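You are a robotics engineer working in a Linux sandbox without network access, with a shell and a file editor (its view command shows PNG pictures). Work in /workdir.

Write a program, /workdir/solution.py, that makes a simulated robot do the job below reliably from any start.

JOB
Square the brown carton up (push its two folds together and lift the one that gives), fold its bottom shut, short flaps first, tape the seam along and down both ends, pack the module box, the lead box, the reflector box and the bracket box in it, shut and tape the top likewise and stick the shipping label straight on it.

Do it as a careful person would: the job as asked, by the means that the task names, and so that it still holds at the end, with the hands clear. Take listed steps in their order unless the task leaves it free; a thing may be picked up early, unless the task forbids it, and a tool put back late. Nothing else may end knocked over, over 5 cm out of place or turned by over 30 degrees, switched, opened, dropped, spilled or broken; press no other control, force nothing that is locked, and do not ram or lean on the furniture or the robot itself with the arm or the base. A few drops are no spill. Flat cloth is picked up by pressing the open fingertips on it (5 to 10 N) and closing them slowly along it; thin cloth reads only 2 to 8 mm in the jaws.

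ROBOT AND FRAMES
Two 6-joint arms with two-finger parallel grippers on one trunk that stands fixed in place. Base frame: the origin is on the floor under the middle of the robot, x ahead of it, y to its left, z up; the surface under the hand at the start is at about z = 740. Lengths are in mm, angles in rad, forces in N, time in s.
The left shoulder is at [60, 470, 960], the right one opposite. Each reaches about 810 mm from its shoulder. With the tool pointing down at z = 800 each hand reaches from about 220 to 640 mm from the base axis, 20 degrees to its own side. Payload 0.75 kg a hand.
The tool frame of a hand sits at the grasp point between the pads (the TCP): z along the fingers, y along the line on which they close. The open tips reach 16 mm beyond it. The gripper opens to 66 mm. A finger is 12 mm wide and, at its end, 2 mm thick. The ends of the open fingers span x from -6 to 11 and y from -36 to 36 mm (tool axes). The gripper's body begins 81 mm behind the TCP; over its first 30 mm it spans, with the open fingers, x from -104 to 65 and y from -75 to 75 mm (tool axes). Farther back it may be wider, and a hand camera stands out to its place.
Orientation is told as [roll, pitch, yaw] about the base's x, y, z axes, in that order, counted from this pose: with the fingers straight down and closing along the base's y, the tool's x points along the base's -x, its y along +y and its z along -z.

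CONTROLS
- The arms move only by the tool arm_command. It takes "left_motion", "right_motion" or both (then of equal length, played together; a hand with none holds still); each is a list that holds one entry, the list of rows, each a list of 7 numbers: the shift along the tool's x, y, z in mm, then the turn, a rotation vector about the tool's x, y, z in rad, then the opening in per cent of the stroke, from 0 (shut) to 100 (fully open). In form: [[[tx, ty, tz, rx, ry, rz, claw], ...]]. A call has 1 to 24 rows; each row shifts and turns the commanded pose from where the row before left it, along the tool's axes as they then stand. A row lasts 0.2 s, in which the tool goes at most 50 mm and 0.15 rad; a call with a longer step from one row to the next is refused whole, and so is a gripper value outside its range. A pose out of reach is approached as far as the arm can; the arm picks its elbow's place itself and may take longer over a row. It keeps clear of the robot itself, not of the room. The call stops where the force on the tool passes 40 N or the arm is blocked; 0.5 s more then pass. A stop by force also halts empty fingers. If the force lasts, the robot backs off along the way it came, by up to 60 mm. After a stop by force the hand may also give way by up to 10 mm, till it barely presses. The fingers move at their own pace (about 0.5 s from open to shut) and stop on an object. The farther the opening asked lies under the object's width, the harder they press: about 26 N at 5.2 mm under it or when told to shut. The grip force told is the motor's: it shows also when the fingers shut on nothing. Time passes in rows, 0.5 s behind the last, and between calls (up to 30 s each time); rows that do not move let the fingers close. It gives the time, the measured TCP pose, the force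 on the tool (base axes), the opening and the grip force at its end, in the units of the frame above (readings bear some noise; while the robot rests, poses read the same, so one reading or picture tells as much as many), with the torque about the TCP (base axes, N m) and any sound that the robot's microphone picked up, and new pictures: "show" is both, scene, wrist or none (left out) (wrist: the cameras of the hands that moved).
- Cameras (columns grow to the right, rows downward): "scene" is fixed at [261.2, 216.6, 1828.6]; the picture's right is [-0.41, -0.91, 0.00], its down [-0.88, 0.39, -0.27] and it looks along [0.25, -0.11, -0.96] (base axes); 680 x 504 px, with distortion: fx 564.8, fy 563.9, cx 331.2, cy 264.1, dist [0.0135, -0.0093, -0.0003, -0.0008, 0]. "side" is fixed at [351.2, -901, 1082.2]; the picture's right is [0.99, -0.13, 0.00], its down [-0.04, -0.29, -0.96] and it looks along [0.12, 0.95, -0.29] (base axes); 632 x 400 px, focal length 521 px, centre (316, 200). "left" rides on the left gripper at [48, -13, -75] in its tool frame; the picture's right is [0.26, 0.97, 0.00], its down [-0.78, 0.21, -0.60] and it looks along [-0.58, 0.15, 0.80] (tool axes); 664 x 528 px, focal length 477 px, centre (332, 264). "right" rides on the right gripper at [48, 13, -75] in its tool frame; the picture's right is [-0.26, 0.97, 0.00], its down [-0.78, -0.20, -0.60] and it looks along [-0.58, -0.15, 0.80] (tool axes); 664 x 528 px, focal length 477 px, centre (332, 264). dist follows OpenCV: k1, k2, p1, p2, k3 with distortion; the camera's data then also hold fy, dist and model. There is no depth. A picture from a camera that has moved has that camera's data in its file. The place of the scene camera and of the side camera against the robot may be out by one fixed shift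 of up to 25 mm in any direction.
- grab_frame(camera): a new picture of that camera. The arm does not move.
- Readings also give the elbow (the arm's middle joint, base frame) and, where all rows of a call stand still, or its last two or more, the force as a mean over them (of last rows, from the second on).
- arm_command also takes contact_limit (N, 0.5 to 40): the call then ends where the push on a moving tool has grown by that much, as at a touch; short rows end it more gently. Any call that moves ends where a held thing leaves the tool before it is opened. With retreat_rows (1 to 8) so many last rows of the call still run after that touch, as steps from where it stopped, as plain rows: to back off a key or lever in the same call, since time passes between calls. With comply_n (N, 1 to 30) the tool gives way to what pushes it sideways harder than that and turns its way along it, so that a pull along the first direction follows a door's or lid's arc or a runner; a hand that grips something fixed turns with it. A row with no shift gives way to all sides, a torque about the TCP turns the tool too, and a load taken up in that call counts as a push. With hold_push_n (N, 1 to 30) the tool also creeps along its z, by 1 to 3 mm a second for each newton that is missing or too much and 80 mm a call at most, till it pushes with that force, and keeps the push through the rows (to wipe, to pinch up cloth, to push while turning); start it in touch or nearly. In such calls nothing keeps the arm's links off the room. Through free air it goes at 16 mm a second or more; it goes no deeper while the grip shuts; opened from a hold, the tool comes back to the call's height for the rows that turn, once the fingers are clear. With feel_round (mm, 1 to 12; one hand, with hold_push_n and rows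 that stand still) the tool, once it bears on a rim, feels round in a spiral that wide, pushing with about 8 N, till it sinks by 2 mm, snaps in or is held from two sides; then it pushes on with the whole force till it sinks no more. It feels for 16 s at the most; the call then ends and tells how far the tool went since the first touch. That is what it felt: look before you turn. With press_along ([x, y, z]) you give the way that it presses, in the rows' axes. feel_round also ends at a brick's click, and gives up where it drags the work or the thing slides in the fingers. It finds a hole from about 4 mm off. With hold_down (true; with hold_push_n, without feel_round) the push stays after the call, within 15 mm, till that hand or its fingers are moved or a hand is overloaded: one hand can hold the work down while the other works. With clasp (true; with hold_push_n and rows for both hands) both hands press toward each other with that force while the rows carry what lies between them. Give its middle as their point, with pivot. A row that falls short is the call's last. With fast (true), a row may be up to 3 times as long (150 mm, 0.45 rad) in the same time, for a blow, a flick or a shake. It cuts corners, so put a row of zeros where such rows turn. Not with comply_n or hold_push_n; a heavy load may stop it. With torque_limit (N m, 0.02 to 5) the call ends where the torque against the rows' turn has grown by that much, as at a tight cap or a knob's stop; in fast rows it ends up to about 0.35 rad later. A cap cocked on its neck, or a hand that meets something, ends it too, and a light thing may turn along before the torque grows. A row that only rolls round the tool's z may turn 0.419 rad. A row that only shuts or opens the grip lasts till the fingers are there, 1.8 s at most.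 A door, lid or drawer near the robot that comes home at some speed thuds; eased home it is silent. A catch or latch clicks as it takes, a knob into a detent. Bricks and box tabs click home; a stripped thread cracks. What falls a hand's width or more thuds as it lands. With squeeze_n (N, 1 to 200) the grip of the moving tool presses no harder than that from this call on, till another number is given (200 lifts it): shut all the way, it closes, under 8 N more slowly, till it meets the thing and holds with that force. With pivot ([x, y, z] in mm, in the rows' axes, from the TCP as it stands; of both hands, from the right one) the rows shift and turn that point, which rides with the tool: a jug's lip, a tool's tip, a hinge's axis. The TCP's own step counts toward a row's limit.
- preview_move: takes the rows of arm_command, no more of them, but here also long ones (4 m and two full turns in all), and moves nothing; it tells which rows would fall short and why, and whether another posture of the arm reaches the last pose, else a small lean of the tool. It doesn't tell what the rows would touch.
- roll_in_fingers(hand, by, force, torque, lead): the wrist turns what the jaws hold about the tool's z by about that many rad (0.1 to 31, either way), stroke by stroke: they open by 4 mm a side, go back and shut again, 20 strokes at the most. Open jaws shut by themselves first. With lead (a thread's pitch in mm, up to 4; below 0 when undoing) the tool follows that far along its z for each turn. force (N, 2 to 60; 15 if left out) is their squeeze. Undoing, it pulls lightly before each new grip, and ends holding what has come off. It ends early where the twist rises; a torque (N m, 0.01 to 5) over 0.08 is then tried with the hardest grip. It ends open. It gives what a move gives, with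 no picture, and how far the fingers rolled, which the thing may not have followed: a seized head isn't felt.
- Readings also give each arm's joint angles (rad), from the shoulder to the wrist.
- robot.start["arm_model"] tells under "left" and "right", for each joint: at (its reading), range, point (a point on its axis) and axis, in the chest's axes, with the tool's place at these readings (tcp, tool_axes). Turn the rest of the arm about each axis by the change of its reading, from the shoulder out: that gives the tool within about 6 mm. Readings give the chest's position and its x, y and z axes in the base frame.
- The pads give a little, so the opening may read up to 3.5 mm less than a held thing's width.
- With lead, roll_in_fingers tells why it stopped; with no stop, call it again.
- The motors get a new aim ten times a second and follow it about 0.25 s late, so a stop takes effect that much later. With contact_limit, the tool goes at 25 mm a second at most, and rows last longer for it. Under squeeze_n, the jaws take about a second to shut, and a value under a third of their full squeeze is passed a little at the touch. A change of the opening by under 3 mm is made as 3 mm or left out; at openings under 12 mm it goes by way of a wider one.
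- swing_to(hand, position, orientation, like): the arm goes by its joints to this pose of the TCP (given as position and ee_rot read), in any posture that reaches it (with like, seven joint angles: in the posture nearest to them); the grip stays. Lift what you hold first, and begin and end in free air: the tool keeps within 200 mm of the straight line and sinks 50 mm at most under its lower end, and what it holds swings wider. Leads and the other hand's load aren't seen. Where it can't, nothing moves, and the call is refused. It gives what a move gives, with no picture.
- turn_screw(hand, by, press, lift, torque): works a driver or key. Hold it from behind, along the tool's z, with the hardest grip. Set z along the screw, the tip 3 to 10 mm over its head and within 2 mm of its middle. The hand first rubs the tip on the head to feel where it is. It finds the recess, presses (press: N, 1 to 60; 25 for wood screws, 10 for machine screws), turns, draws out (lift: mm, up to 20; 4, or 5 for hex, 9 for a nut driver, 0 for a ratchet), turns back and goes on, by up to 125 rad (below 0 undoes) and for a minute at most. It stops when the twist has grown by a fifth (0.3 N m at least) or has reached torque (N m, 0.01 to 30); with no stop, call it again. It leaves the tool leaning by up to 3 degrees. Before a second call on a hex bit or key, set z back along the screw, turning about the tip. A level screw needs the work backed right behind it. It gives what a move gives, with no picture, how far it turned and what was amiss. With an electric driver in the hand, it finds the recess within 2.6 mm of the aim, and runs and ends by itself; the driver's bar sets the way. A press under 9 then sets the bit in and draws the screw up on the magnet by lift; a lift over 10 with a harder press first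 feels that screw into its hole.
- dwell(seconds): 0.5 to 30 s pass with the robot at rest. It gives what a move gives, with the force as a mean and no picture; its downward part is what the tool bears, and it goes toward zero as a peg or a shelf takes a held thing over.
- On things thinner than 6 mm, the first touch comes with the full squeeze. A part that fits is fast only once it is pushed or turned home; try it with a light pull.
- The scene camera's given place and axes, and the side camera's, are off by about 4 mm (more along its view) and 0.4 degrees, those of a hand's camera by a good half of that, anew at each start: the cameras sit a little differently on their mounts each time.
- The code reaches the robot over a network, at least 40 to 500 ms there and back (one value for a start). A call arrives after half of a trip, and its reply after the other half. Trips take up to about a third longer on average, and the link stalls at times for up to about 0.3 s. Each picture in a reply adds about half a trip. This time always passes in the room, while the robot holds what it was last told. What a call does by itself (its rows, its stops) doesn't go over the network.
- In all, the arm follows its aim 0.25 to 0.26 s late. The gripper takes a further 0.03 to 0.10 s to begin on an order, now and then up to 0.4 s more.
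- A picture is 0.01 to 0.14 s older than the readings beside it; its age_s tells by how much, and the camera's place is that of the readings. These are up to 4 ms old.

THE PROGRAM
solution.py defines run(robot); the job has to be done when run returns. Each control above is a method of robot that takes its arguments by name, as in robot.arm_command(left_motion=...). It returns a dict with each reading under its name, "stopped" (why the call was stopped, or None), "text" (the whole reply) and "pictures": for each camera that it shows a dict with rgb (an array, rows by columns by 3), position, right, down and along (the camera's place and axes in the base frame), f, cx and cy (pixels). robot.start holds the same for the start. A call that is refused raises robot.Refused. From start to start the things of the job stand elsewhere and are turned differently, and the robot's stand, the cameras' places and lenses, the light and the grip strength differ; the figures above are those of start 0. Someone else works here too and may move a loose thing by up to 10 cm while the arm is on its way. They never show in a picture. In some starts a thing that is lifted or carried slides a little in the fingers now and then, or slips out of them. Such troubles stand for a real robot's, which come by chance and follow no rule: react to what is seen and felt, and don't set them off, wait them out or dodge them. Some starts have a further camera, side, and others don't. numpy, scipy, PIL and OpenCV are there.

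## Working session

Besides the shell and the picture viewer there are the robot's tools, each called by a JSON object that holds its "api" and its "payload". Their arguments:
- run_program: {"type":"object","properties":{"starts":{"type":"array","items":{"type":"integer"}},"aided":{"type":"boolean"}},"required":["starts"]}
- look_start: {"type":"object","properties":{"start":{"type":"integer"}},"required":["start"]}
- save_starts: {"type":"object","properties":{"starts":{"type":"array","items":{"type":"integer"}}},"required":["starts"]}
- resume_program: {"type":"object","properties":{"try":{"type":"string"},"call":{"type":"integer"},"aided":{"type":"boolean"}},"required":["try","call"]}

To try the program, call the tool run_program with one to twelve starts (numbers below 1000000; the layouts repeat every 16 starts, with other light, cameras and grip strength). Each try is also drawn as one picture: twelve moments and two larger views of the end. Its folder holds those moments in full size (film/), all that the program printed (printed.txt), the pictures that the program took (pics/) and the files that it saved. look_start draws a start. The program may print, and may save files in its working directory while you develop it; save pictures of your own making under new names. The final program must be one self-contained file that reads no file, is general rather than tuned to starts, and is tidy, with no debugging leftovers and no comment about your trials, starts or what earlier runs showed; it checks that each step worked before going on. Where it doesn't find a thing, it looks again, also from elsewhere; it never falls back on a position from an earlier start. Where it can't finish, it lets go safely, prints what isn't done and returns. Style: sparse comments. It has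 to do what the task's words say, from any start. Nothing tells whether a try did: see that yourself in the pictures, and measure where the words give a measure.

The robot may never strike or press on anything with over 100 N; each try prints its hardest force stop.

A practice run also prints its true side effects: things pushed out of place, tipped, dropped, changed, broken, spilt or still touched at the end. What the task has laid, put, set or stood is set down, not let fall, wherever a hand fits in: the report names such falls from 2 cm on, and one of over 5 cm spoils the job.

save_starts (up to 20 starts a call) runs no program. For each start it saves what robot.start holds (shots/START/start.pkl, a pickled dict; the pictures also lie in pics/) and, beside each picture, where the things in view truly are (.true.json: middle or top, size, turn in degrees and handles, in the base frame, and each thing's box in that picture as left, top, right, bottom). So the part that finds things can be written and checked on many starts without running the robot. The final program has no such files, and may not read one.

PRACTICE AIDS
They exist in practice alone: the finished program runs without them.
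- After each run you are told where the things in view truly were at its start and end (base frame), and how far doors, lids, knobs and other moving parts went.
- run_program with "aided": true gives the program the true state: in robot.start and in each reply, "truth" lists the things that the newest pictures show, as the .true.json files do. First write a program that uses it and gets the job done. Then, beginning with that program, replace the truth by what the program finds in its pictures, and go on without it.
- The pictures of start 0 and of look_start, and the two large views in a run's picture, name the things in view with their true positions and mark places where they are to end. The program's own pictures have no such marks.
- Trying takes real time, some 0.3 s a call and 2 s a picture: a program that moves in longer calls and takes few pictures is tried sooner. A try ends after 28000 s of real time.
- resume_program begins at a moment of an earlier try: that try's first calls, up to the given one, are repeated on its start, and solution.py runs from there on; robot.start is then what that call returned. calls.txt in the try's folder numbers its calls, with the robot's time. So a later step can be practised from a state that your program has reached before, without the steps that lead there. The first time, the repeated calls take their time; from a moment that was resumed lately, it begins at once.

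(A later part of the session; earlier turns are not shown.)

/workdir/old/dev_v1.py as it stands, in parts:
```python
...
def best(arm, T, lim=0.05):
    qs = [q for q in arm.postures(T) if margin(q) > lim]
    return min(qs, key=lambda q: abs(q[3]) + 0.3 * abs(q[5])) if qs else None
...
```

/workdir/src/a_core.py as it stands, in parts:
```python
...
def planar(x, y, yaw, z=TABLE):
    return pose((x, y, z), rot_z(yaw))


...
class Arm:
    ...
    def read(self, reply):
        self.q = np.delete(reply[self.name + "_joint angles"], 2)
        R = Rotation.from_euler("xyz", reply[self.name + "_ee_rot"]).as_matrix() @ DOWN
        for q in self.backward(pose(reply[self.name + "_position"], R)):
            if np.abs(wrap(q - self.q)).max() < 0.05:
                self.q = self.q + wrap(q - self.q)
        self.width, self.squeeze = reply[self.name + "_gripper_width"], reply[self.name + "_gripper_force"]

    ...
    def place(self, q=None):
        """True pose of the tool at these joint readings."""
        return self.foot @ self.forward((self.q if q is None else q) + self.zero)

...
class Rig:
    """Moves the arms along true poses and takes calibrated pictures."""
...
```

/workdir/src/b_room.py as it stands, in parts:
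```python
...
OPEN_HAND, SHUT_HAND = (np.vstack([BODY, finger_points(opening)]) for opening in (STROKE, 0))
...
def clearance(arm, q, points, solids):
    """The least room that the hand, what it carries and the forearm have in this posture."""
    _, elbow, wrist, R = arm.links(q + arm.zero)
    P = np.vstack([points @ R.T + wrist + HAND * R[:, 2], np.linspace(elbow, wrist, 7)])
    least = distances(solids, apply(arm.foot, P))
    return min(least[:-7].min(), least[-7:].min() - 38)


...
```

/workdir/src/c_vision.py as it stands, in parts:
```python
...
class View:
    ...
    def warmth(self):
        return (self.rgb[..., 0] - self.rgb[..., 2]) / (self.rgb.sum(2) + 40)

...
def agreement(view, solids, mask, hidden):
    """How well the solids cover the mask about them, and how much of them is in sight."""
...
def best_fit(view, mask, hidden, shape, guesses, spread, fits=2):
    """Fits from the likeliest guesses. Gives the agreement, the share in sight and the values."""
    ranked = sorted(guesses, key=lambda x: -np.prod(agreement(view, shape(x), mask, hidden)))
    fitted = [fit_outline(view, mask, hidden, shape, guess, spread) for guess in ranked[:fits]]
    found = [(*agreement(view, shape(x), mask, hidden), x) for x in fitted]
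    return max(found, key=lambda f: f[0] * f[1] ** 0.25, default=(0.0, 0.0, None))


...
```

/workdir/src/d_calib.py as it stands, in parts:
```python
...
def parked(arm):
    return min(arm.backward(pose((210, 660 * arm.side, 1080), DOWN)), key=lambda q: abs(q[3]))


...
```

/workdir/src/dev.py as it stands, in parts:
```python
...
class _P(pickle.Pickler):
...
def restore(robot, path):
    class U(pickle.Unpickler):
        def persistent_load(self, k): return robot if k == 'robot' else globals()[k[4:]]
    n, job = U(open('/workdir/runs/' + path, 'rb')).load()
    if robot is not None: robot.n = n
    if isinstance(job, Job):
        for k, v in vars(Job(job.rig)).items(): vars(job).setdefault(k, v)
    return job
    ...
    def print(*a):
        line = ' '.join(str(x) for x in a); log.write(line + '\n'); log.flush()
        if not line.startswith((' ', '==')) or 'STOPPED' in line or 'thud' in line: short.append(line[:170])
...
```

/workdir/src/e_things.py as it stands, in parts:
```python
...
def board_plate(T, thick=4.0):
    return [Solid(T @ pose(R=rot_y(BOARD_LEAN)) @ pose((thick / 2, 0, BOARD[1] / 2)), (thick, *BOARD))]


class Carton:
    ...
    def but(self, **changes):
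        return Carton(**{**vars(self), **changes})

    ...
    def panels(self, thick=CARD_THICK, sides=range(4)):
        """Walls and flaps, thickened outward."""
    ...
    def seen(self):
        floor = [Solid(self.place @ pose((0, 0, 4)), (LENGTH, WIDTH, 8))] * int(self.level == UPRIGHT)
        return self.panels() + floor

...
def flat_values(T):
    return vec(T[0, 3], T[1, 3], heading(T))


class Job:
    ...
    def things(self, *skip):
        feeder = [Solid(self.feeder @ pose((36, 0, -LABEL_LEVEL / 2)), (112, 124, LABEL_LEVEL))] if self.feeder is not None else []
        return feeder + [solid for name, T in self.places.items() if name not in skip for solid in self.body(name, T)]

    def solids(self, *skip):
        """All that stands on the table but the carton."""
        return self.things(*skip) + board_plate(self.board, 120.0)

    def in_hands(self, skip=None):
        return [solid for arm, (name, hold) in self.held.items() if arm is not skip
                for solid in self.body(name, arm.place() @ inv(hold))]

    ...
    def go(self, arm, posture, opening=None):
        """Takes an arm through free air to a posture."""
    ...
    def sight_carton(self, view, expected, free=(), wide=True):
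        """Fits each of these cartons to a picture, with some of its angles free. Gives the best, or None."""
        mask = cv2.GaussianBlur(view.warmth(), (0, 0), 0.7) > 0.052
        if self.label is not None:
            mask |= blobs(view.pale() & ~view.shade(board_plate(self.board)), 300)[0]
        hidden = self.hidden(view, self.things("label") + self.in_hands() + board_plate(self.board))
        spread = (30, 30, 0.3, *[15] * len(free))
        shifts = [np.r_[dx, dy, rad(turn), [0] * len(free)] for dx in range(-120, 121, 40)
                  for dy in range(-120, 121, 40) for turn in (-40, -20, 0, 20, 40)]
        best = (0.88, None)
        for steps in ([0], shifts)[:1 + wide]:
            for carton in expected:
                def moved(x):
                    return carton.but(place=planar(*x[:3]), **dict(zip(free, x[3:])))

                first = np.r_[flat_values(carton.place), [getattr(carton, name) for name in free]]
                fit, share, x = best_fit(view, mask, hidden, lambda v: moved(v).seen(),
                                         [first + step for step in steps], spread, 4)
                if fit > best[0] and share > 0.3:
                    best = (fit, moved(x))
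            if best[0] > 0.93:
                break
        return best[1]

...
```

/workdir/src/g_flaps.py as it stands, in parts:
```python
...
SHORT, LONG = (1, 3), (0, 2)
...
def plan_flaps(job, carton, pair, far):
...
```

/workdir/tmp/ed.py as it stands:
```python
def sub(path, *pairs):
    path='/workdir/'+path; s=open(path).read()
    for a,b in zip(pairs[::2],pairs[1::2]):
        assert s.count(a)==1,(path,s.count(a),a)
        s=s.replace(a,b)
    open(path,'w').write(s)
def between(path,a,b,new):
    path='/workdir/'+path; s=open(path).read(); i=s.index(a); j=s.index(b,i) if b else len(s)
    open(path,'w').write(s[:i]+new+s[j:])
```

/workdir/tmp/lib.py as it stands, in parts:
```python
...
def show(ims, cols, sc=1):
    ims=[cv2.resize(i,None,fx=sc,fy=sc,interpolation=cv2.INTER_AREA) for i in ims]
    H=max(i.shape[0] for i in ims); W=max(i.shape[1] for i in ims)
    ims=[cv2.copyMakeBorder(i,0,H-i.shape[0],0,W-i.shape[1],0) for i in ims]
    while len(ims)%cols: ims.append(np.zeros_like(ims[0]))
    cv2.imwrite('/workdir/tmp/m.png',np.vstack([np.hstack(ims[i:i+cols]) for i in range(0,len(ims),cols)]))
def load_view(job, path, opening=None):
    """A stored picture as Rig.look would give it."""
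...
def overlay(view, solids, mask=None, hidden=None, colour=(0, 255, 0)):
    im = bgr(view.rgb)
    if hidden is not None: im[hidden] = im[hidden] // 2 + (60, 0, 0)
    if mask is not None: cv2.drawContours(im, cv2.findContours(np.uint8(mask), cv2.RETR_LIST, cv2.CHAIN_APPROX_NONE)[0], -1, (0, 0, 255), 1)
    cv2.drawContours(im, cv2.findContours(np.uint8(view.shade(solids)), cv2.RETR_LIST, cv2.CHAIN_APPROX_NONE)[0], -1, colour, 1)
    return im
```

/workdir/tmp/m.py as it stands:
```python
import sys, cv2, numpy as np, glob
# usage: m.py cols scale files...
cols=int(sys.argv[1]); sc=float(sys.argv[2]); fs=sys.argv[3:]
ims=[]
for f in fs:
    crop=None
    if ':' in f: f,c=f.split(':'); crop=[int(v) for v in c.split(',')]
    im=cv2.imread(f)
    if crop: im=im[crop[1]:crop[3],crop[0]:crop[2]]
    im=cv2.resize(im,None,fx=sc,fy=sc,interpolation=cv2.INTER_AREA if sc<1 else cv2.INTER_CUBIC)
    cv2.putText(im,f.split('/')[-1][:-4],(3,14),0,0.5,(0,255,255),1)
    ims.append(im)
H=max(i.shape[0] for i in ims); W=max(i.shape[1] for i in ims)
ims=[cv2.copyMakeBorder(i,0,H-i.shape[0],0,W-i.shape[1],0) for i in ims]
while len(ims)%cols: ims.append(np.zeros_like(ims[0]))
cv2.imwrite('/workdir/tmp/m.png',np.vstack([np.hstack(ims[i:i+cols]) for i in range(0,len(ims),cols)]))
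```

```bash
cd /workdir && cat src/c_vision.py | sed -n 1,200p; ls runs/094_start5/pics | grep png | tail -12 | tr '\n' ' '; ls runs/094_start8/pics | grep png | tail -12 | tr '\n' ' '
```

```text
# ---------------------------------------------------------------- pictures

class View:
    """A picture with its camera."""

    def __init__(self, picture, white=None, arm=None):
        self.rgb = np.asarray(picture["rgb"], np.float32) * (np.float32(1) if white is None else np.float32(white))
        self.T = camera_pose(picture)
        self.focal = vec(picture["f"], picture.get("fy", picture["f"]))
        self.centre = vec(picture["cx"], picture["cy"])
        self.dist = picture.get("dist")
        self.arm, self.opening, self.q = arm, arm and arm.width, None

    def project(self, points, T=None):
        Q = apply(inv(self.T if T is None else T), points)
        u = Q[..., :2] / np.maximum(Q[..., 2:], 1.0)
        if self.dist is not None:
            k1, k2, p1, p2, k3 = self.dist
            x, y = u[..., :1], u[..., 1:]
            r = np.minimum(x * x + y * y, 1.5)
            u = u * (1 + r * (k1 + r * (k2 + r * k3))) + np.concatenate(
                [2 * p1 * x * y + p2 * (r + 2 * x * x), p1 * (r + 2 * y * y) + 2 * p2 * x * y], -1)
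        return u * self.focal + self.centre

    def rays(self, pixels):
        u = (np.asarray(pixels, float) - self.centre) / self.focal
        if self.dist is not None:
            u = cv2.undistortPoints(u.reshape(-1, 1, 2), np.eye(3), np.asarray(self.dist, float)).reshape(u.shape)
        return np.concatenate([u, np.ones_like(u[..., :1])], -1) @ self.T[:3, :3].T

    def on_plane(self, pixels, z):
        d = self.rays(pixels)
        return self.T[:3, 3] + d * (z - self.T[2, 3]) / d[..., 2:]

    def sample(self, image, pixels, outside=0):
        g = np.clip(pixels, -9, 9000).astype(np.float32)
        return cv2.remap(image, g[..., 0], g[..., 1], cv2.INTER_LINEAR, borderValue=outside)

    def flatten(self, frame, xs, ys, image=None):
        """The picture as it falls on the frame's xy plane; rows go with xs, columns with ys."""
        X, Y = np.meshgrid(xs, ys, indexing="ij")
        return self.sample(self.rgb if image is None else image,
                           self.project(apply(frame, np.stack([X, Y, 0 * X], -1))))

    def warmth(self):
        return (self.rgb[..., 0] - self.rgb[..., 2]) / (self.rgb.sum(2) + 40)

    def brightness(self):
        return np.log(self.rgb.sum(2) + 30)

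    def colours(self):
        """Hue (-30 to 330 degrees), saturation and value."""
        h, s, v = cv2.split(cv2.cvtColor(cv2.GaussianBlur(self.rgb, (0, 0), 0.6) / 255, cv2.COLOR_RGB2HSV))
        return (h + 30) % 360 - 30, s, v

    def tinted(self, low, high, saturation):
        h, s, v = self.colours()
        return (h > low) & (h < high) & (s > saturation) & (v > 0.12)

    def pale(self):
        _, s, v = self.colours()
        return (s < 0.16) & (v > 0.68)

    def cover(self, bodies):
        """Where convex bodies, given by their corners, lie in the picture."""
        mask = np.zeros(self.rgb.shape[:2], np.uint8)
        for corners in bodies:
            depth = apply(inv(self.T), corners)[:, 2] - 15
            i, j = np.nonzero((depth[:, None] > 0) & (depth < 0))
            cuts = corners[i] + (corners[j] - corners[i]) * (depth[i] / (depth[i] - depth[j]))[:, None]
            if depth.max() > 0:
                pixels = self.project(np.vstack([corners[depth > 0], cuts]))
                cv2.fillConvexPoly(mask, cv2.convexHull(np.int32(np.round(pixels * 16))), 1, shift=4)
        return mask > 0

    def shade(self, solids):
        return self.cover(solid.corners() for solid in solids)

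    def fingers(self):
        """Where a hand's own fingers fill its picture."""
        if not self.arm:
            return np.zeros(self.rgb.shape[:2], bool)
        points = apply(self.T @ inv(self.arm.mount), finger_points(self.opening))
        near = grown(self.cover([points[0::2], points[1::2]]), 6)
        dark = (self.rgb.sum(2) < 190) & (np.abs(self.warmth()) < 0.06) & grown(near, 70)
        return near | grown(cv2.morphologyEx(np.uint8(dark), cv2.MORPH_OPEN, np.ones((15, 15))), 4)


def grown(mask, by):
    return cv2.dilate(mask.astype(np.uint8), np.ones((2 * by + 1, 2 * by + 1))) > 0


def blobs(mask, least):
    """The mask with its larger patches filled out to their hulls, and the patches' middles."""
    filled, middles = np.zeros(mask.shape, np.uint8), []
    closed = cv2.morphologyEx(mask.astype(np.uint8), cv2.MORPH_CLOSE, np.ones((5, 5)))
    for contour in cv2.findContours(closed, cv2.RETR_EXTERNAL, cv2.CHAIN_APPROX_SIMPLE)[0]:
        hull = cv2.convexHull(contour)
        m = cv2.moments(hull)
        if m["m00"] > least:
            cv2.fillConvexPoly(filled, hull, 1)
            middles.append(vec(m["m10"], m["m01"]) / m["m00"])
    return filled > 0, middles


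def agreement(view, solids, mask, hidden):
    """How well the solids cover the mask about them, and how much of them is in sight."""
    model = view.shade(solids)
    seen = model & ~hidden
    either = seen | (mask & ~hidden & grown(model, 4 + int(np.sqrt(model.sum()) / 8)))
    whole = np.vstack([view.project(solid.corners()) for solid in solids])
    framed = np.clip(whole, 0, mask.shape[::-1])
    inside = np.divide(*(cv2.contourArea(cv2.convexHull(np.float32(u))) + 1 for u in (framed, whole)))
    return (seen & mask).sum() / (either.sum() + 1), inside * seen.sum() / (model.sum() + 1)


def contour_of(view, solids, hidden):
    """The solids' outer contour as weights on their corners, with its normals."""
    corners = [view.project(solid.corners()) for solid in solids]
    total, first = sum(len(u) for u in corners), 0
    weights, normals = [np.zeros((0, total))], [np.zeros((0, 2))]
    for u in corners:
        hull = cv2.convexHull(np.float32(u), returnPoints=False).ravel()
        for i, j in zip(hull, np.roll(hull, -1)):
            n = int(min(np.linalg.norm(u[j] - u[i]) / 3 + 0.6, 60))
            if n:
                w = np.zeros((n, total))
                w[:, first + j] = (np.arange(n) + 0.5) / n
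                w[:, first + i] = 1 - w[:, first + j]
                weights.append(w)
                normals.append([unit((u[j] - u[i])[::-1] * (1, -1))] * n)
        first += len(u)
    weights, normals = np.vstack(weights), np.vstack(normals)
    outside = weights @ np.vstack(corners) + 2.5 * normals
    covered = map_coordinates(np.uint8(view.shade(solids) | hidden), outside.T[::-1], order=0, cval=1)
    return weights[covered == 0], normals[covered == 0]


def fit_outline(view, mask, hidden, shape, guess, spread):
    """The values for which the solids of shape(values) have the mask's outline."""
    gap = np.subtract(*(cv2.distanceTransform(np.uint8(m), cv2.DIST_L2, 5) for m in (~mask, mask)))
    gap = np.clip(gap - 0.5 * np.sign(gap), -500, 500)
    x, spread = vec(*guess), vec(*spread)

    def pixels(values):
        return view.project(np.vstack([solid.corners() for solid in shape(values)]))

    for scale in (24, 16, 12, 8, 6, 4, 3, 2, 1.5, 1.2, 1.2):
        weights, normals = contour_of(view, shape(x), hidden)
        u = pixels(x)
        off = map_coordinates(gap, (weights @ u).T[::-1], order=1, mode="nearest")
        J = np.column_stack([(weights @ (pixels(x + 0.01 * step) - u) * normals).sum(1) * 100
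                             for step in np.diag(spread)])
        w = 0.5 / (1 + (off / scale) ** 2) / max(1, scale / 3)
        x = x - spread * np.linalg.solve(J.T * w @ J + np.eye(len(x)), J.T @ (w * off) + (x - guess) / spread)
    return x


def best_fit(view, mask, hidden, shape, guesses, spread, fits=2):
    """Fits from the likeliest guesses. Gives the agreement, the share in sight and the values."""
    ranked = sorted(guesses, key=lambda x: -np.prod(agreement(view, shape(x), mask, hidden)))
    fitted = [fit_outline(view, mask, hidden, shape, guess, spread) for guess in ranked[:fits]]
    found = [(*agreement(view, shape(x), mask, hidden), x) for x in fitted]
    return max(found, key=lambda f: f[0] * f[1] ** 0.25, default=(0.0, 0.0, None))


def outline(segments, spacing):
    """Points, directions and kinds along (from, to, kind) segments."""
    P, D, K = [], [], []
    for a, b, kind in segments:
        a, b = vec(*a), vec(*b)
        n = max(2, int(np.linalg.norm(b - a) / spacing) + 1)
        P.append(np.linspace(a, b, n))
        D += [unit(b - a)] * n
        K += [kind] * n
    return np.vstack(P), np.array(D), np.array(K)


def search(view, T, P, D, reach, score, hidden):
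    """Seeks the best score across each point's line. Gives which were found, where, and the normals."""
    u = view.project(P, T)
    t = view.project(P + D, T) - u
    t /= np.linalg.norm(t, axis=1, keepdims=True) + 1e-9
    n = np.column_stack([t[:, 1], -t[:, 0]])
    s = np.arange(-reach - 8, reach + 9)
    grid = u[:, None] + n[:, None] * s[None, :, None]

    def profile(image, outside=0):
        return np.mean([view.sample(image, grid + k * t[:, None], outside) for k in (-3, -1.5, 0, 1.5, 3)], 0)

    value = score(profile)
    value[cv2.dilate((profile(hidden, 1) > 0).astype(np.uint8), np.ones((1, 5))) > 0] = 0
    value[:, :8] = value[:, -8:] = 0
    i = value.argmax(1).clip(1, len(s) - 2)
    a, b, c = (value[np.arange(len(P)), i + k] for k in (-1, 0, 1))
    offset = s[i] + 0.5 * (a - c) / (a - 2 * b + c - 1e-9)
    return (b > 1) & (a > 0) & (c > 0), u + n * offset[:, None], n
130_scene.png 146_right.png 160_scene.png 166_left.png 173_scene.png 189_right.png 203_scene.png 209_left.png 216_scene.png 232_right.png 238_scene.png 239_side.png 098_left.png 106_scene.png 124_right.png 137_scene.png 143_left.png 150_scene.png 172_scene.png 178_left.png 185_scene.png 201_right.png 207_scene.png 208_side.png 
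```

```bash
cd /workdir && cat > tmp/q.py <<'EOF'
exec(open('/workdir/tmp/lib.py').read())
ims=[]
for run, pic in (('094_start5','232_right.png'),('094_start8','201_right.png')):
    job = restore(None, run+'/ck_failed.pkl')
    v = load_view(job, run+'/pics/'+pic, 66)
    mask = cv2.GaussianBlur(v.warmth(), (0, 0), 0.7) > 0.052
    hidden = job.hidden(v, job.things("label") + job.in_hands() + board_plate(job.board))
    c = job.carton.but(angle=22.0)
    def moved(x): return c.but(place=planar(*x[:3]), angle=x[3])
    first = np.r_[flat_values(c.place), 22]
    fit, share, x = best_fit(v, mask, hidden, lambda y: moved(y).seen(), [first], (30,30,.3,15), 4)
    print(fit, share, first, x, agreement(v, c.seen(), mask, hidden), agreement(v, c.but(angle=2.).seen(), mask, hidden))
    ims += [overlay(v, c.seen(), mask, hidden), overlay(v, moved(x).seen(), mask, hidden)]
show(ims, 2, 0.8)
EOF
python3 tmp/q.py
```

```text
0.9956740641144619 0.23894389275129696 [469.5 169.8   0.   22. ] [472.1 171.3   0.   22.7] (np.float64(0.9479135509630567), np.float64(0.24262145682276395)) (np.float64(0.8256024975570135), np.float64(0.2762899687774783))
0.9938905987366741 0.2954389798614404 [475.2 -57.2  -0.   22. ] [478.2 -56.7  -0.   24. ] (np.float64(0.9393440959944351), np.float64(0.3134408259248683)) (np.float64(0.7379833158879691), np.float64(0.3363766870074328))
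```

View /workdir/tmp/m.png

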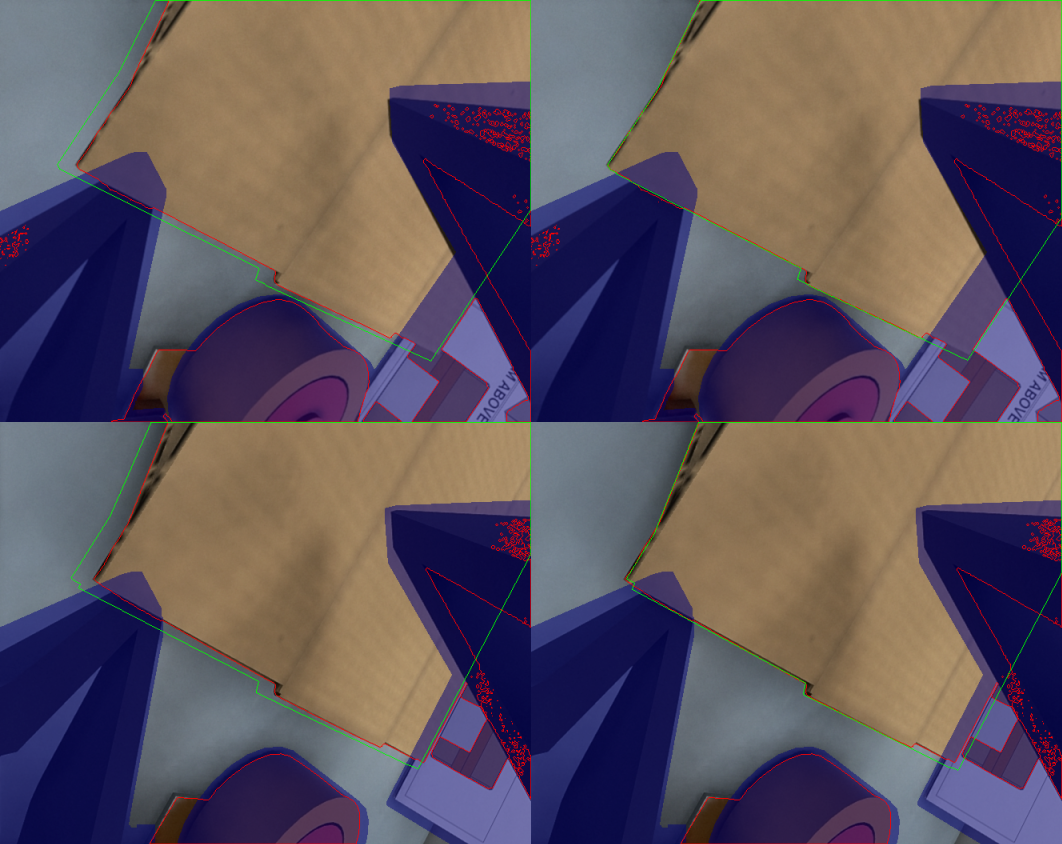

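```bash
cd /workdir && cat > tmp/p.py <<'EOF'
exec(open('tmp/ed.py').read())
sub('src/e_things.py', 'if fit > best[0] and share > 0.3:', 'if fit > best[0] and share > (0.3 if wide else 0.12):')
EOF
python3 tmp/p.py; grep -v "^==" runs/094_start10/log.txt | cut -c1-420 | head; echo; grep -v "^==" runs/094_start7/log.txt | cut -c1-200 | tail -22; cat src/g_flaps.py
```

```text
  survey [57] [438.  -8.] az 13 lying th 2 short 0 long 0 | true [([440.0, -4.0, 742.0], -77.0, 0)] tape gun [ 411.5 -387.5   -3.4] label [581.3 148.9   3.8] module box [535.8 317.2  -9.8] lead box [295.5 335.8 -98.7] reflector box [410.2 224.1   0.3] bracket box [ 407.1 -552.1   47. ]
  survey [58] [438.  -8.] az 13 lying th 1 short 0 long 0 | true [([440.0, -4.0, 742.0], -77.0, 0)]
  survey [59] [438.  -8.] az 13 lying th 2 short 0 long 0 | true [([440.0, -4.0, 742.0], -77.0, 0)]
open flat: the left hand finds no way to get there
  survey [60] [438.  -9.] az 13 lying th 1 short 0 long 0 | true [([440.0, -4.0, 742.0], -77.0, 0)]
  survey [61] [438.  -8.] az 13 lying th 2 short 0 long 0 | true [([440.0, -4.0, 742.0], -77.0, 0)]
open flat: the left hand finds no way to get there
  survey [62] [438.  -9.] az 13 lying th 1 short 0 long 0 | true [([440.0, -4.0, 742.0], -77.0, 0)]
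  survey [63] [438.  -8.] az 13 lying th 2 short 0 long 0 | true [([440.0, -4.0, 742.0], -77.0, 0)]
open flat: the left hand finds no way to get there

  glance [456] | true [399.  39. 792.] az -9 axis [  0   0 100] th 88 bb=90 bt=-58 fb=90 ft=-59
  survey [470] [398.  36.] az -9 103 th 90 short 0 long -57 | true [([389.0, -37.0, 792.0], 171.0, 90)]
  glance [484] | true [399.  39. 792.] az -9 axis [  0   0 100] th 88 bb=90 bt=-58 fb=90 ft=-59
  survey [497] [398.  36.] az -9 103 th 90 short 0 long -57 | true [([389.0, -37.0, 792.0], 171.0, 90)]
  glance [511] | true [399.  39. 792.] az -9 axis [  0   0 100] th 88 bb=90 bt=-58 fb=90 ft=-59
  survey [523] [398.  36.] az -9 103 th 90 short 0 long -57 | true [([389.0, -37.0, 792.0], 171.0, 90)]
  glance [531] | true [399.  39. 792.] az -9 axis [  0   0 100] th 88 bb=90 bt=-58 fb=90 ft=-59
  survey [541] [401.  -4.] az -51 103 th 90 short 0 long -57 | true [([344.0, -52.0, 792.0], 129.0, 90)]
  glance [549] | true [402.  -1. 792.] az -51 axis [  0   0 100] th 88 bt=-56 ft=-58 lb=90 rb=90
  survey [569] [403.  -6.] az -50 103 th 90 short 88 long -57 | true [([346.0, -53.0, 792.0], 129.0, 90)]
  glance [579] | true [404.  -2. 792.] az -51 axis [  0   0 100] th 88 bb=90 bt=-56 fb=90 ft=-58 lt=83 rt=82
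  survey [587] [386.  -9.] az -31 103 th 90 short 88 long -57 | true [([348.0, -72.0, 792.0], 148.0, 90)]
   #591 swing_to: stopped (right hand): the force on the tool passed its limit at 40 N (the readings are from after the stop); the commanded pose is now the measured one | STOPPED stopped (right hand)
fold long flaps: stopped (right hand): the force on the tool passed its limit at 40 N (the readings are from after the stop); the commanded pose is now the measured one
  survey [595] [386.  -9.] az -31 103 th 90 short 88 long -57 | true [([348.0, -72.0, 792.0], 148.0, 90)]
   #598 swing_to: stopped (right hand): the force on the tool passed its limit at 40 N (the readings are from after the stop); the commanded pose is now the measured one | STOPPED stopped (right hand)
fold long flaps: stopped (right hand): the force on the tool passed its limit at 40 N (the readings are from after the stop); the commanded pose is now the measured one
  survey [602] [386.  -9.] az -31 103 th 90 short 88 long -57 | true [([348.0, -72.0, 792.0], 148.0, 90)]
   #605 swing_to: stopped (right hand): the force on the tool passed its limit at 40 N (the readings are from after the stop); the commanded pose is now the measured one | STOPPED stopped (right hand)
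fold long flaps: stopped (right hand): the force on the tool passed its limit at 40 N (the readings are from after the stop); the commanded pose is now the measured one
GAVE UP Failed('stopped (right hand): the force on the tool passed its limit at 40 N (the readings are from after the stop); the commanded pose is now the measured one') ['fold_long_flaps:1920', 'fold
end [608] | true [386.  -6. 792.] az -32 axis [  0   0 100] th 88 bt=-56 fb=90 ft=-58 lb=90 lt=82 rb=90 rt=82


# ---------------------------------------------------------------- flaps, and turning the carton

SHORT, LONG = (1, 3), (0, 2)
HAND_BUT_TIPS = np.vstack([BODY, finger_points(0, 25)])


def sides_for(rig, carton, pair):
    """Gives each arm the one of two opposite sides that lies toward it."""
    return dict(zip(rig.arms, sorted(pair, key=lambda k: -carton.wall(k)[1, 3])))


def choose_pair(job, options, points, solids, enough=20.0):
    """Chooses for both arms from options(arm), so that the hands also keep clear of each other."""
    for first in (job.rig.right, job.rig.left):
        second = job.rig.other(first)
        try:
            (poses, tag), posture = choose(first, [(c, P, (P, tag)) for c, P, tag in options(first)], points, solids, enough)
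            moving = [hand_solids(T, 0) for T in poses]
            return {first: (tag, posture), second: choose(second, options(second), points, solids, enough, moving)}
        except Failed:
            continue
    raise Failed("the two hands find no way to get there together")


def on_flap(carton, k, fold, grasp, out=0.0):
    """Shut fingertips on the outer face of a flap. grasp: the hand's turn from square on, its tilt, its closing line."""
    turn, tilt, across = grasp
    wall, flap = carton.wall(k), carton.flap(k, fold)
    tilt = np.interp(fold, [-60, -10, 90, 140], [84, tilt, tilt, 12 + abs(turn) / 5])
    R = wall[:3, :3] @ tool_axes(lean(turn, tilt), across)
    return touch(apply(flap, (-CARD_THICK / 2, 0, np.interp(fold, [90, 140], [56, 51]))), -flap[:3, 0], R, out)


def fold_reached(carton, k, arm):
    x, _, z = apply(inv(carton.flap(k, 0)) @ arm.place(), TIP)
    return np.degrees(np.arctan2(x, z)) + 4


def plan_flaps(job, carton, pair, far):
    sides = sides_for(job.rig, carton, pair)
    first = min(carton.long if pair == LONG else carton.short, 0.0) - 4
    beside = carton.but(level=carton.level - 10).panels(20, LONG) * (pair == SHORT)

    def options(arm):
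        found = []
        for turn in (0, 25, -25, 50, -50):
            for tilt in (32, 45):
                for across in (EX, -EX, EY, -EY):
                    grasp = (turn, tilt, across)
                    poses = [on_flap(carton, sides[arm], first, grasp, 25)]
                    poses += [on_flap(carton, sides[arm], fold, grasp) for fold in np.linspace(first, far, 7)]
                    found.append((abs(turn) / 50 + (pair == LONG) * (abs(across[0]) + (45 - tilt) / 40), poses, grasp))
        return found

    return sides, first, choose_pair(job, options, HAND_BUT_TIPS, job.solids() + beside + carton.panels()[::2], 14)


def fold_flaps(job, pair, far, seconds):
    """Pushes two opposite flaps in to `far` degrees at once and holds them there, so that the creases set."""
    rig, carton = job.rig, job.carton
    sides, first, plans = plan_flaps(job, carton, pair, far)
    for arm, (_, posture) in plans.items():
        job.go(arm, posture, 0)
    job.glance()

    def push(steps, forces):
        rig.play({arm: [on_flap(carton, k, fold, plans[arm][0], out) for fold, out, _ in steps] for arm, k in sides.items()},
                 loads={arm: [[(-carton.flap(k, fold)[:3, 0] * forces[arm] * share, TIP)] for fold, _, share in steps]
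                        for arm, k in sides.items()})

    forces = dict.fromkeys(rig.arms, 6.0 if pair == LONG else 4.0)
    push([(first, out, 0) for out in (18, 12, 6, 2)], forces)
    for begin, end in zip((first, 36, 70), (36, 70, far)):
        push([(fold, 0, np.interp(fold, [first + 4, first + 30], [0, 1])) for fold in np.linspace(begin, end, 3 + int((end - begin) / 5))], forces)
        more = dict(forces)
        for _ in range(5):
            behind = [arm for arm, k in sides.items() if fold_reached(carton, k, arm) < end - (4 if end == far else 12)]
            if not behind:
                break
            more.update({arm: more[arm] + 3 for arm in behind})
            push([(end, 0, 1)] * 2, more)
    reached = min(fold_reached(carton, k, arm) for arm, k in sides.items())
    rig.wait(seconds)
    rest = 88.0 if pair == SHORT else 52.0
    push([(fold, 0, 0) for fold in np.arange(far - 3, rest - 30, -6)] + [(rest - 30, 15, 0), (rest - 30, 35, 0)], forces)
    check(reached > far - 14, "the flaps do not go down")
    job.carton = carton.but(angle=90.0, **{"short" if pair == SHORT else "long": rest})


def fold_short_flaps(job):
    job.survey()
    arrange(job, lambda carton: plan_flaps(job, carton, SHORT, 138.0) and 0, (-55, -70, -42, 70, -90))
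    fold_flaps(job, SHORT, 138.0, 180)


def fold_long_flaps(job):
    job.survey(wanted=["tape gun"])
    arrange(job, lambda carton: taping_cost(job, carton), (-28, -36, -20, -44))
    fold_flaps(job, LONG, 91.0, 120)


def spread_flaps(job):
    """Bends the long top flaps outward, to let a hand in."""
    rig = job.rig
    job.survey(free=("long",))
    carton = job.carton
    sides = sides_for(rig, carton, LONG)

    def hand(arm, fold, out, up, grasp):
        flap = carton.flap(sides[arm], fold)
        R = carton.wall(sides[arm])[:3, :3] @ tool_axes(lean(*grasp), -EY)
        return shifted(touch(apply(flap, (CARD_THICK / 2, 0, 60)), flap[:3, 0], R, out), up * EZ)

    first = min(carton.long, 0.0)
    steps = [(first, 17, up) for up in (50, 36, 24, 12, 0)] + [(first, out, 0) for out in (13, 9)]
    steps += [(fold, np.interp(fold, [-30, 0], [0, 7]), 0) for fold in np.linspace(first - 4, -96, 22)]
    steps += [(-96, 0, 0)] * 40 + [(fold, 3, 0) for fold in range(-90, -41, 8)] + [(-40, 8, up) for up in (10, 30, 50)]
    plans = choose_pair(job, lambda arm: [(abs(turn) / 60 + tilt / 30, [hand(arm, *step, (turn, tilt)) for step in steps[:30:4]], (turn, tilt))
                                          for turn in (0, 50, -50) for tilt in (10, 16, 22)], SHUT_HAND, job.solids(), 12)
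    for arm, (_, posture) in plans.items():
        job.go(arm, posture, 0)
    job.glance()
    job.carton = carton.but(long=-50.0)
    rig.play({arm: [hand(arm, *step, plans[arm][0]) for step in steps] for arm in rig.arms},
             loads={arm: [[(carton.flap(k, fold)[:3, 0] * np.interp(n, [7, 11, 68, 69], [0, 5, 5, 0]), TIP)]
                          for n, (fold, _, _) in enumerate(steps)] for arm, k in sides.items()})
    job.survey(free=("long",))
    check(job.carton.long < -38, "the top flaps do not stay spread")


def sweep_room(job, places):
    """The least room that the carton's walls have at these places."""
    corners = [job.carton.corner(k) for k in range(5)]
    rim = np.vstack([np.linspace(a, b, 12) for a, b in zip(corners, corners[1:])])
    return room(places, np.vstack([rim + z * EZ for z in (10, 70)]), job.solids()) - CARD_THICK


def plan_swivel(job, target):
    """Both hands' postures and ways to take the carton between the fingertips and turn and shift it.
    Spread flaps are pinched instead of the walls beneath them."""
    carton, here = job.carton, job.carton.place
    turn = wrap(heading(target) - heading(here), np.pi)
    turn += np.pi * (turn < -rad(75))
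    steps = [(0, out) for out in (35, 27, 19, 12, 7, 3, 0, -2, -4, -5, -5, -5)]
    steps += [(t, -5) for t in np.linspace(0, 1, 6 + int(abs(turn) * 9 + apart(here, target)[0] / 12))]
    steps += [(1, out) for out in (-5, -5, -5, 0, 5, 15, 25, 35)]
    keys = steps[:1] + [(t, 0) for t in np.linspace(0, 1, 5)] + steps[-1:]
    placed = {t: carton.but(place=planar(*blend(here, target, t)[:2, 3], heading(here) + t * turn)) for t, _ in keys + steps}
    check(sweep_room(job, [placed[t].place for t, _ in steps[11:-7]]) > 0, "there is no room to turn the carton")

    def plan(pair):
        pinched = pair == LONG and carton.long < -20
        frames = {arm: {t: placed[t].flap(k, carton.long) if pinched else placed[t].wall(k) for t in placed}
                  for arm, k in sides_for(job.rig, placed[0.5], pair).items()}

        def hand(arm, t, out, first, last, tilt, roll):
            F, swerve = frames[arm][t], first + t * (last - first)
            if pinched:
                return F @ tip_at((0, 0, FLAP - 17 + out), rot_x(rad(swerve)) @ stance(90, 0, roll))
            return touch(apply(F, (-CARD_THICK / 2, 0, carton.level - 30)), -F[:3, 0], F[:3, :3] @ stance(swerve, tilt, roll), out)

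        grasps = [(a, b, tilt, roll) for a in (-40, -20, 0, 20, 40) for b in (-40, -20, 0, 20, 40)
                  for tilt in (58, 42)[:2 - pinched] for roll in (0, 180)]
        plans = choose_pair(job, lambda arm: [((abs(g[0]) + abs(g[1]) + abs(58 - g[2])) / 90, [hand(arm, *key, *g) for key in keys], g)
                                              for g in grasps], OPEN_HAND if pinched else SHUT_HAND, job.solids() + [TOP])
        openings = [34 * pinched * (not 8 <= k < len(steps) - 8) for k in range(1, len(steps))]
        return 0, (openings, {arm: (posture, [hand(arm, *step, *grasp) for step in steps[1:]])
                              for arm, (grasp, posture) in plans.items()})

    return cheapest(plan, [(abs(placed[0.5].wall(pair[0])[0, 0]), pair) for pair in (LONG, SHORT)])


def swivel(job, target):
    openings, plans = plan_swivel(job, target)
    for arm, (posture, _) in plans.items():
        job.go(arm, posture, openings[0])
    job.glance()
    job.carton = job.carton.but(place=target)
    job.rig.play({arm: way for arm, (_, way) in plans.items()}, dict.fromkeys(plans, openings))


def arrange(job, cost_of, azimuths, best_y=-10):
    """Turns and shifts the carton till cost_of finds the next step easy enough. The best azimuth comes first."""
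    def plan(place):
        cost = cost_of(job.carton.but(place=place))
        plan_swivel(job, place)
        return cost, (cost, place)

    def search(job):
        candidates = []
        for k, azimuth in enumerate(azimuths):
            for x in np.arange(max(345, job.edge + 85), 441, 18):
                for y in range(-130, 111, 24):
                    place = planar(x, y, rad(azimuth))
                    spare = sweep_room(job, [place])
                    if spare > 8:
                        candidates.append((0.35 * k + abs(x - 395) / 50 + abs(y - best_y) / 90 + max(0.0, 1 - spare / 50) ** 2, place))
        return cheapest(plan, candidates, 120)

    for limit in (1.5, 2.5, 4):
        try:
            if job.carton.place[0, 3] > job.edge + 62 and cost_of(job.carton) < limit:
                return
        except Failed:
            pass
        swivel(job, with_room(job, search)[1])
        job.survey()
    cost_of(job.carton)


def plan_flip(job, carton):
    """Both hands' ways to clasp the carton by its long walls, lift it, turn it end over end and set it down."""
    place = carton.facing_away().place
    rising = [(z, 0, np.interp(z, [RIM_X, 215], [20, 0])) for z in np.linspace(RIM_X, 215, 12)]
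    heights = [*np.linspace(215, 70, 16), *np.arange(66, UPRIGHT - HEIGHT / 2 - 2, -4)]
    sinking = [(z, np.pi, np.interp(z, [100, 200], [-36, 0])) for z in heights]
    steps = ([(*rising[0], out) for out in (30, 22, 14, 8, 3, 0, -2, -4)]
             + [(*step, -4) for step in rising + [(215, a, 0) for a in np.linspace(0, np.pi, 32)] + sinking]
             + [(*sinking[-1], out) for out in (-4, 0, 6, 16, 30)])
    check(place[0, 3] < job.board[0, 3] - 140, "the carton stands too near the board")

    def hand(arm, sense, roll, z, turn, tilt, out):
        R = stance(-90 * arm.side, 90 - tilt, roll)
        return place @ pose(z * EZ, rot_y(sense * turn)) @ touch(arm.side * (WIDTH / 2 + CARD_THICK) * EY, arm.side * EY, R, out)

    def plan(sense):
        rated = {arm: rate(arm, [(0, [hand(arm, sense, roll, *step) for step in steps[::5] + steps[-1:]], roll) for roll in (0, 180)],
                           OPEN_HAND, job.solids() + [TOP]) for arm in job.rig.arms}
        cost = sum(cost for cost, _, _ in rated.values()) / 3
        return cost, (cost, {arm: (posture, [hand(arm, sense, roll, *step) for step in steps],
                                   [[(place[:3, 1] * arm.side * 6 * (out < -3), TIP)] for *_, out in steps])
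                             for arm, (_, roll, posture) in rated.items()})

    return cheapest(plan, [(0, 1), (0, -1)])


def turn_over(job):
    """Either way up the carton has the same outline; the tape tells which side is on top."""
    job.survey()
    if seam_taped(job) > 0.5:
        arrange(job, lambda carton: plan_flip(job, carton)[0], (-10, 5, -22), 35)
        _, plans = plan_flip(job, job.carton)
        for arm, (posture, _, _) in plans.items():
            job.go(arm, posture, 56)
        job.glance()
        job.rig.play({arm: plan[1] for arm, plan in plans.items()}, loads={arm: plan[2] for arm, plan in plans.items()})
        job.survey()
        check(seam_taped(job) < 0.5, "the carton is not turned over")
    job.carton = Carton(job.carton.place, UPRIGHT)
```

```bash
cd /workdir && sed -n '586,608p' runs/094_start7/calls.txt | tr '\n' ';'; ls runs/094_start7/pics | grep png | tail -5; cat > tmp/q.py <<'EOF'
exec(open('/workdir/tmp/lib.py').read())
job = restore(None, '094_start7/ck_failed.pkl'); arm = job.rig.right
print('q', np.degrees(arm.q), arm.place()[:3,3], arm.place()[:3,2]*100, 'left', np.degrees(job.rig.left.q), job.rig.left.place()[:3,3])
sides, first, plans = plan_flaps(job, job.carton, LONG, 91.)
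for a,(g,q) in plans.items(): print(a.name, g, np.degrees(q), a.place(q)[:3,3], a.place(q)[:3,2]*100)
print({k:v[:3,3] for k,v in job.places.items()}, job.edge)
arm.aim = parked(arm); print(np.degrees(arm.aim))
def sw(self, a, q): print('swing', np.degrees(q), a.place(q)[:3,3], 'clear', clearance(a, q, SHUT_HAND, job.carton.panels()), clearance(a, q, SHUT_HAND, job.solids())); a.aim = q; return True
def pl(self, paths, *k, **kk): print('play', [p[-1][:3,3] for p in paths.values()])
Rig.swing, Rig.play = sw, pl
job.go(arm, plans[arm][1])
EOF
python3 tmp/q.py
```

```text
586 1566.5 s swing_to;587 1566.8 s grab_frame;588 1570.2 s arm_command;589 1572.4 s swing_to;590 1574.5 s swing_to;591 1576.0 s swing_to;592 1578.8 s arm_command;593 1581.0 s swing_to;594 1583.1 s swing_to;595 1583.4 s grab_frame;596 1587.5 s swing_to;597 1589.6 s swing_to;598 1591.1 s swing_to;599 1593.9 s arm_command;600 1596.0 s swing_to;601 1598.1 s swing_to;602 1598.4 s grab_frame;603 1602.5 s swing_to;604 1604.6 s swing_to;605 1606.0 s swing_to;606 1608.9 s arm_command;607 1609.2 s grab_frame;608 1609.7 s grab_frame;632_scene.png
640_scene.png
647_scene.png
652_scene.png
653_side.png
q [ 13.3  23.9 146.3 108.1  81.   12.6] [ 305.8 -223.4  898.4] [11.7 98.9 -8.9] left [-52.  -22.5 109.   -0.   93.7 -51.9] [ 218.4  656.9 1081. ]
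right (25, 45, array([-0., -1., -0.])) [ 29.9  38.4 136.2 124.9  80.2   8.5] [ 310.1 -145.8  839.9] [ 11.   98.8 -10.5]
left (25, 45, array([0., 1., 0.])) [  20.    49.8   93.7   92.4   77.9 -146.1] [461.  127.5 845.9] [-11.  -98.8 -10.5]
{'label': array([574.3, 319.9, 815. ]), 'tape gun': array([ 500.1, -297.5,  769. ])} 238.0
[-51.7 -22.1 108.4   0.   93.7 -51.7]
swing [-18.1   7.1 125.9  55.5  88.4 -23.6] [ 342.3 -391.3  963.8] clear 213.35928 184.08772
swing [ 15.6  36.3 143.3 111.   83.2   4.4] [ 302.4 -215.   847.2] clear 67.57042 40.75213
swing [ 29.9  38.4 136.2 124.9  80.2   8.5] [ 310.1 -145.8  839.9] clear 28.892464 32.8461
```

```bash
cd /workdir && python3 tmp/m.py 2 1 $(ls runs/094_start7/pics/*scene.png | tail -1) $(ls runs/094_start7/pics/*side.png | tail -1)
```

```text
(no output)
```

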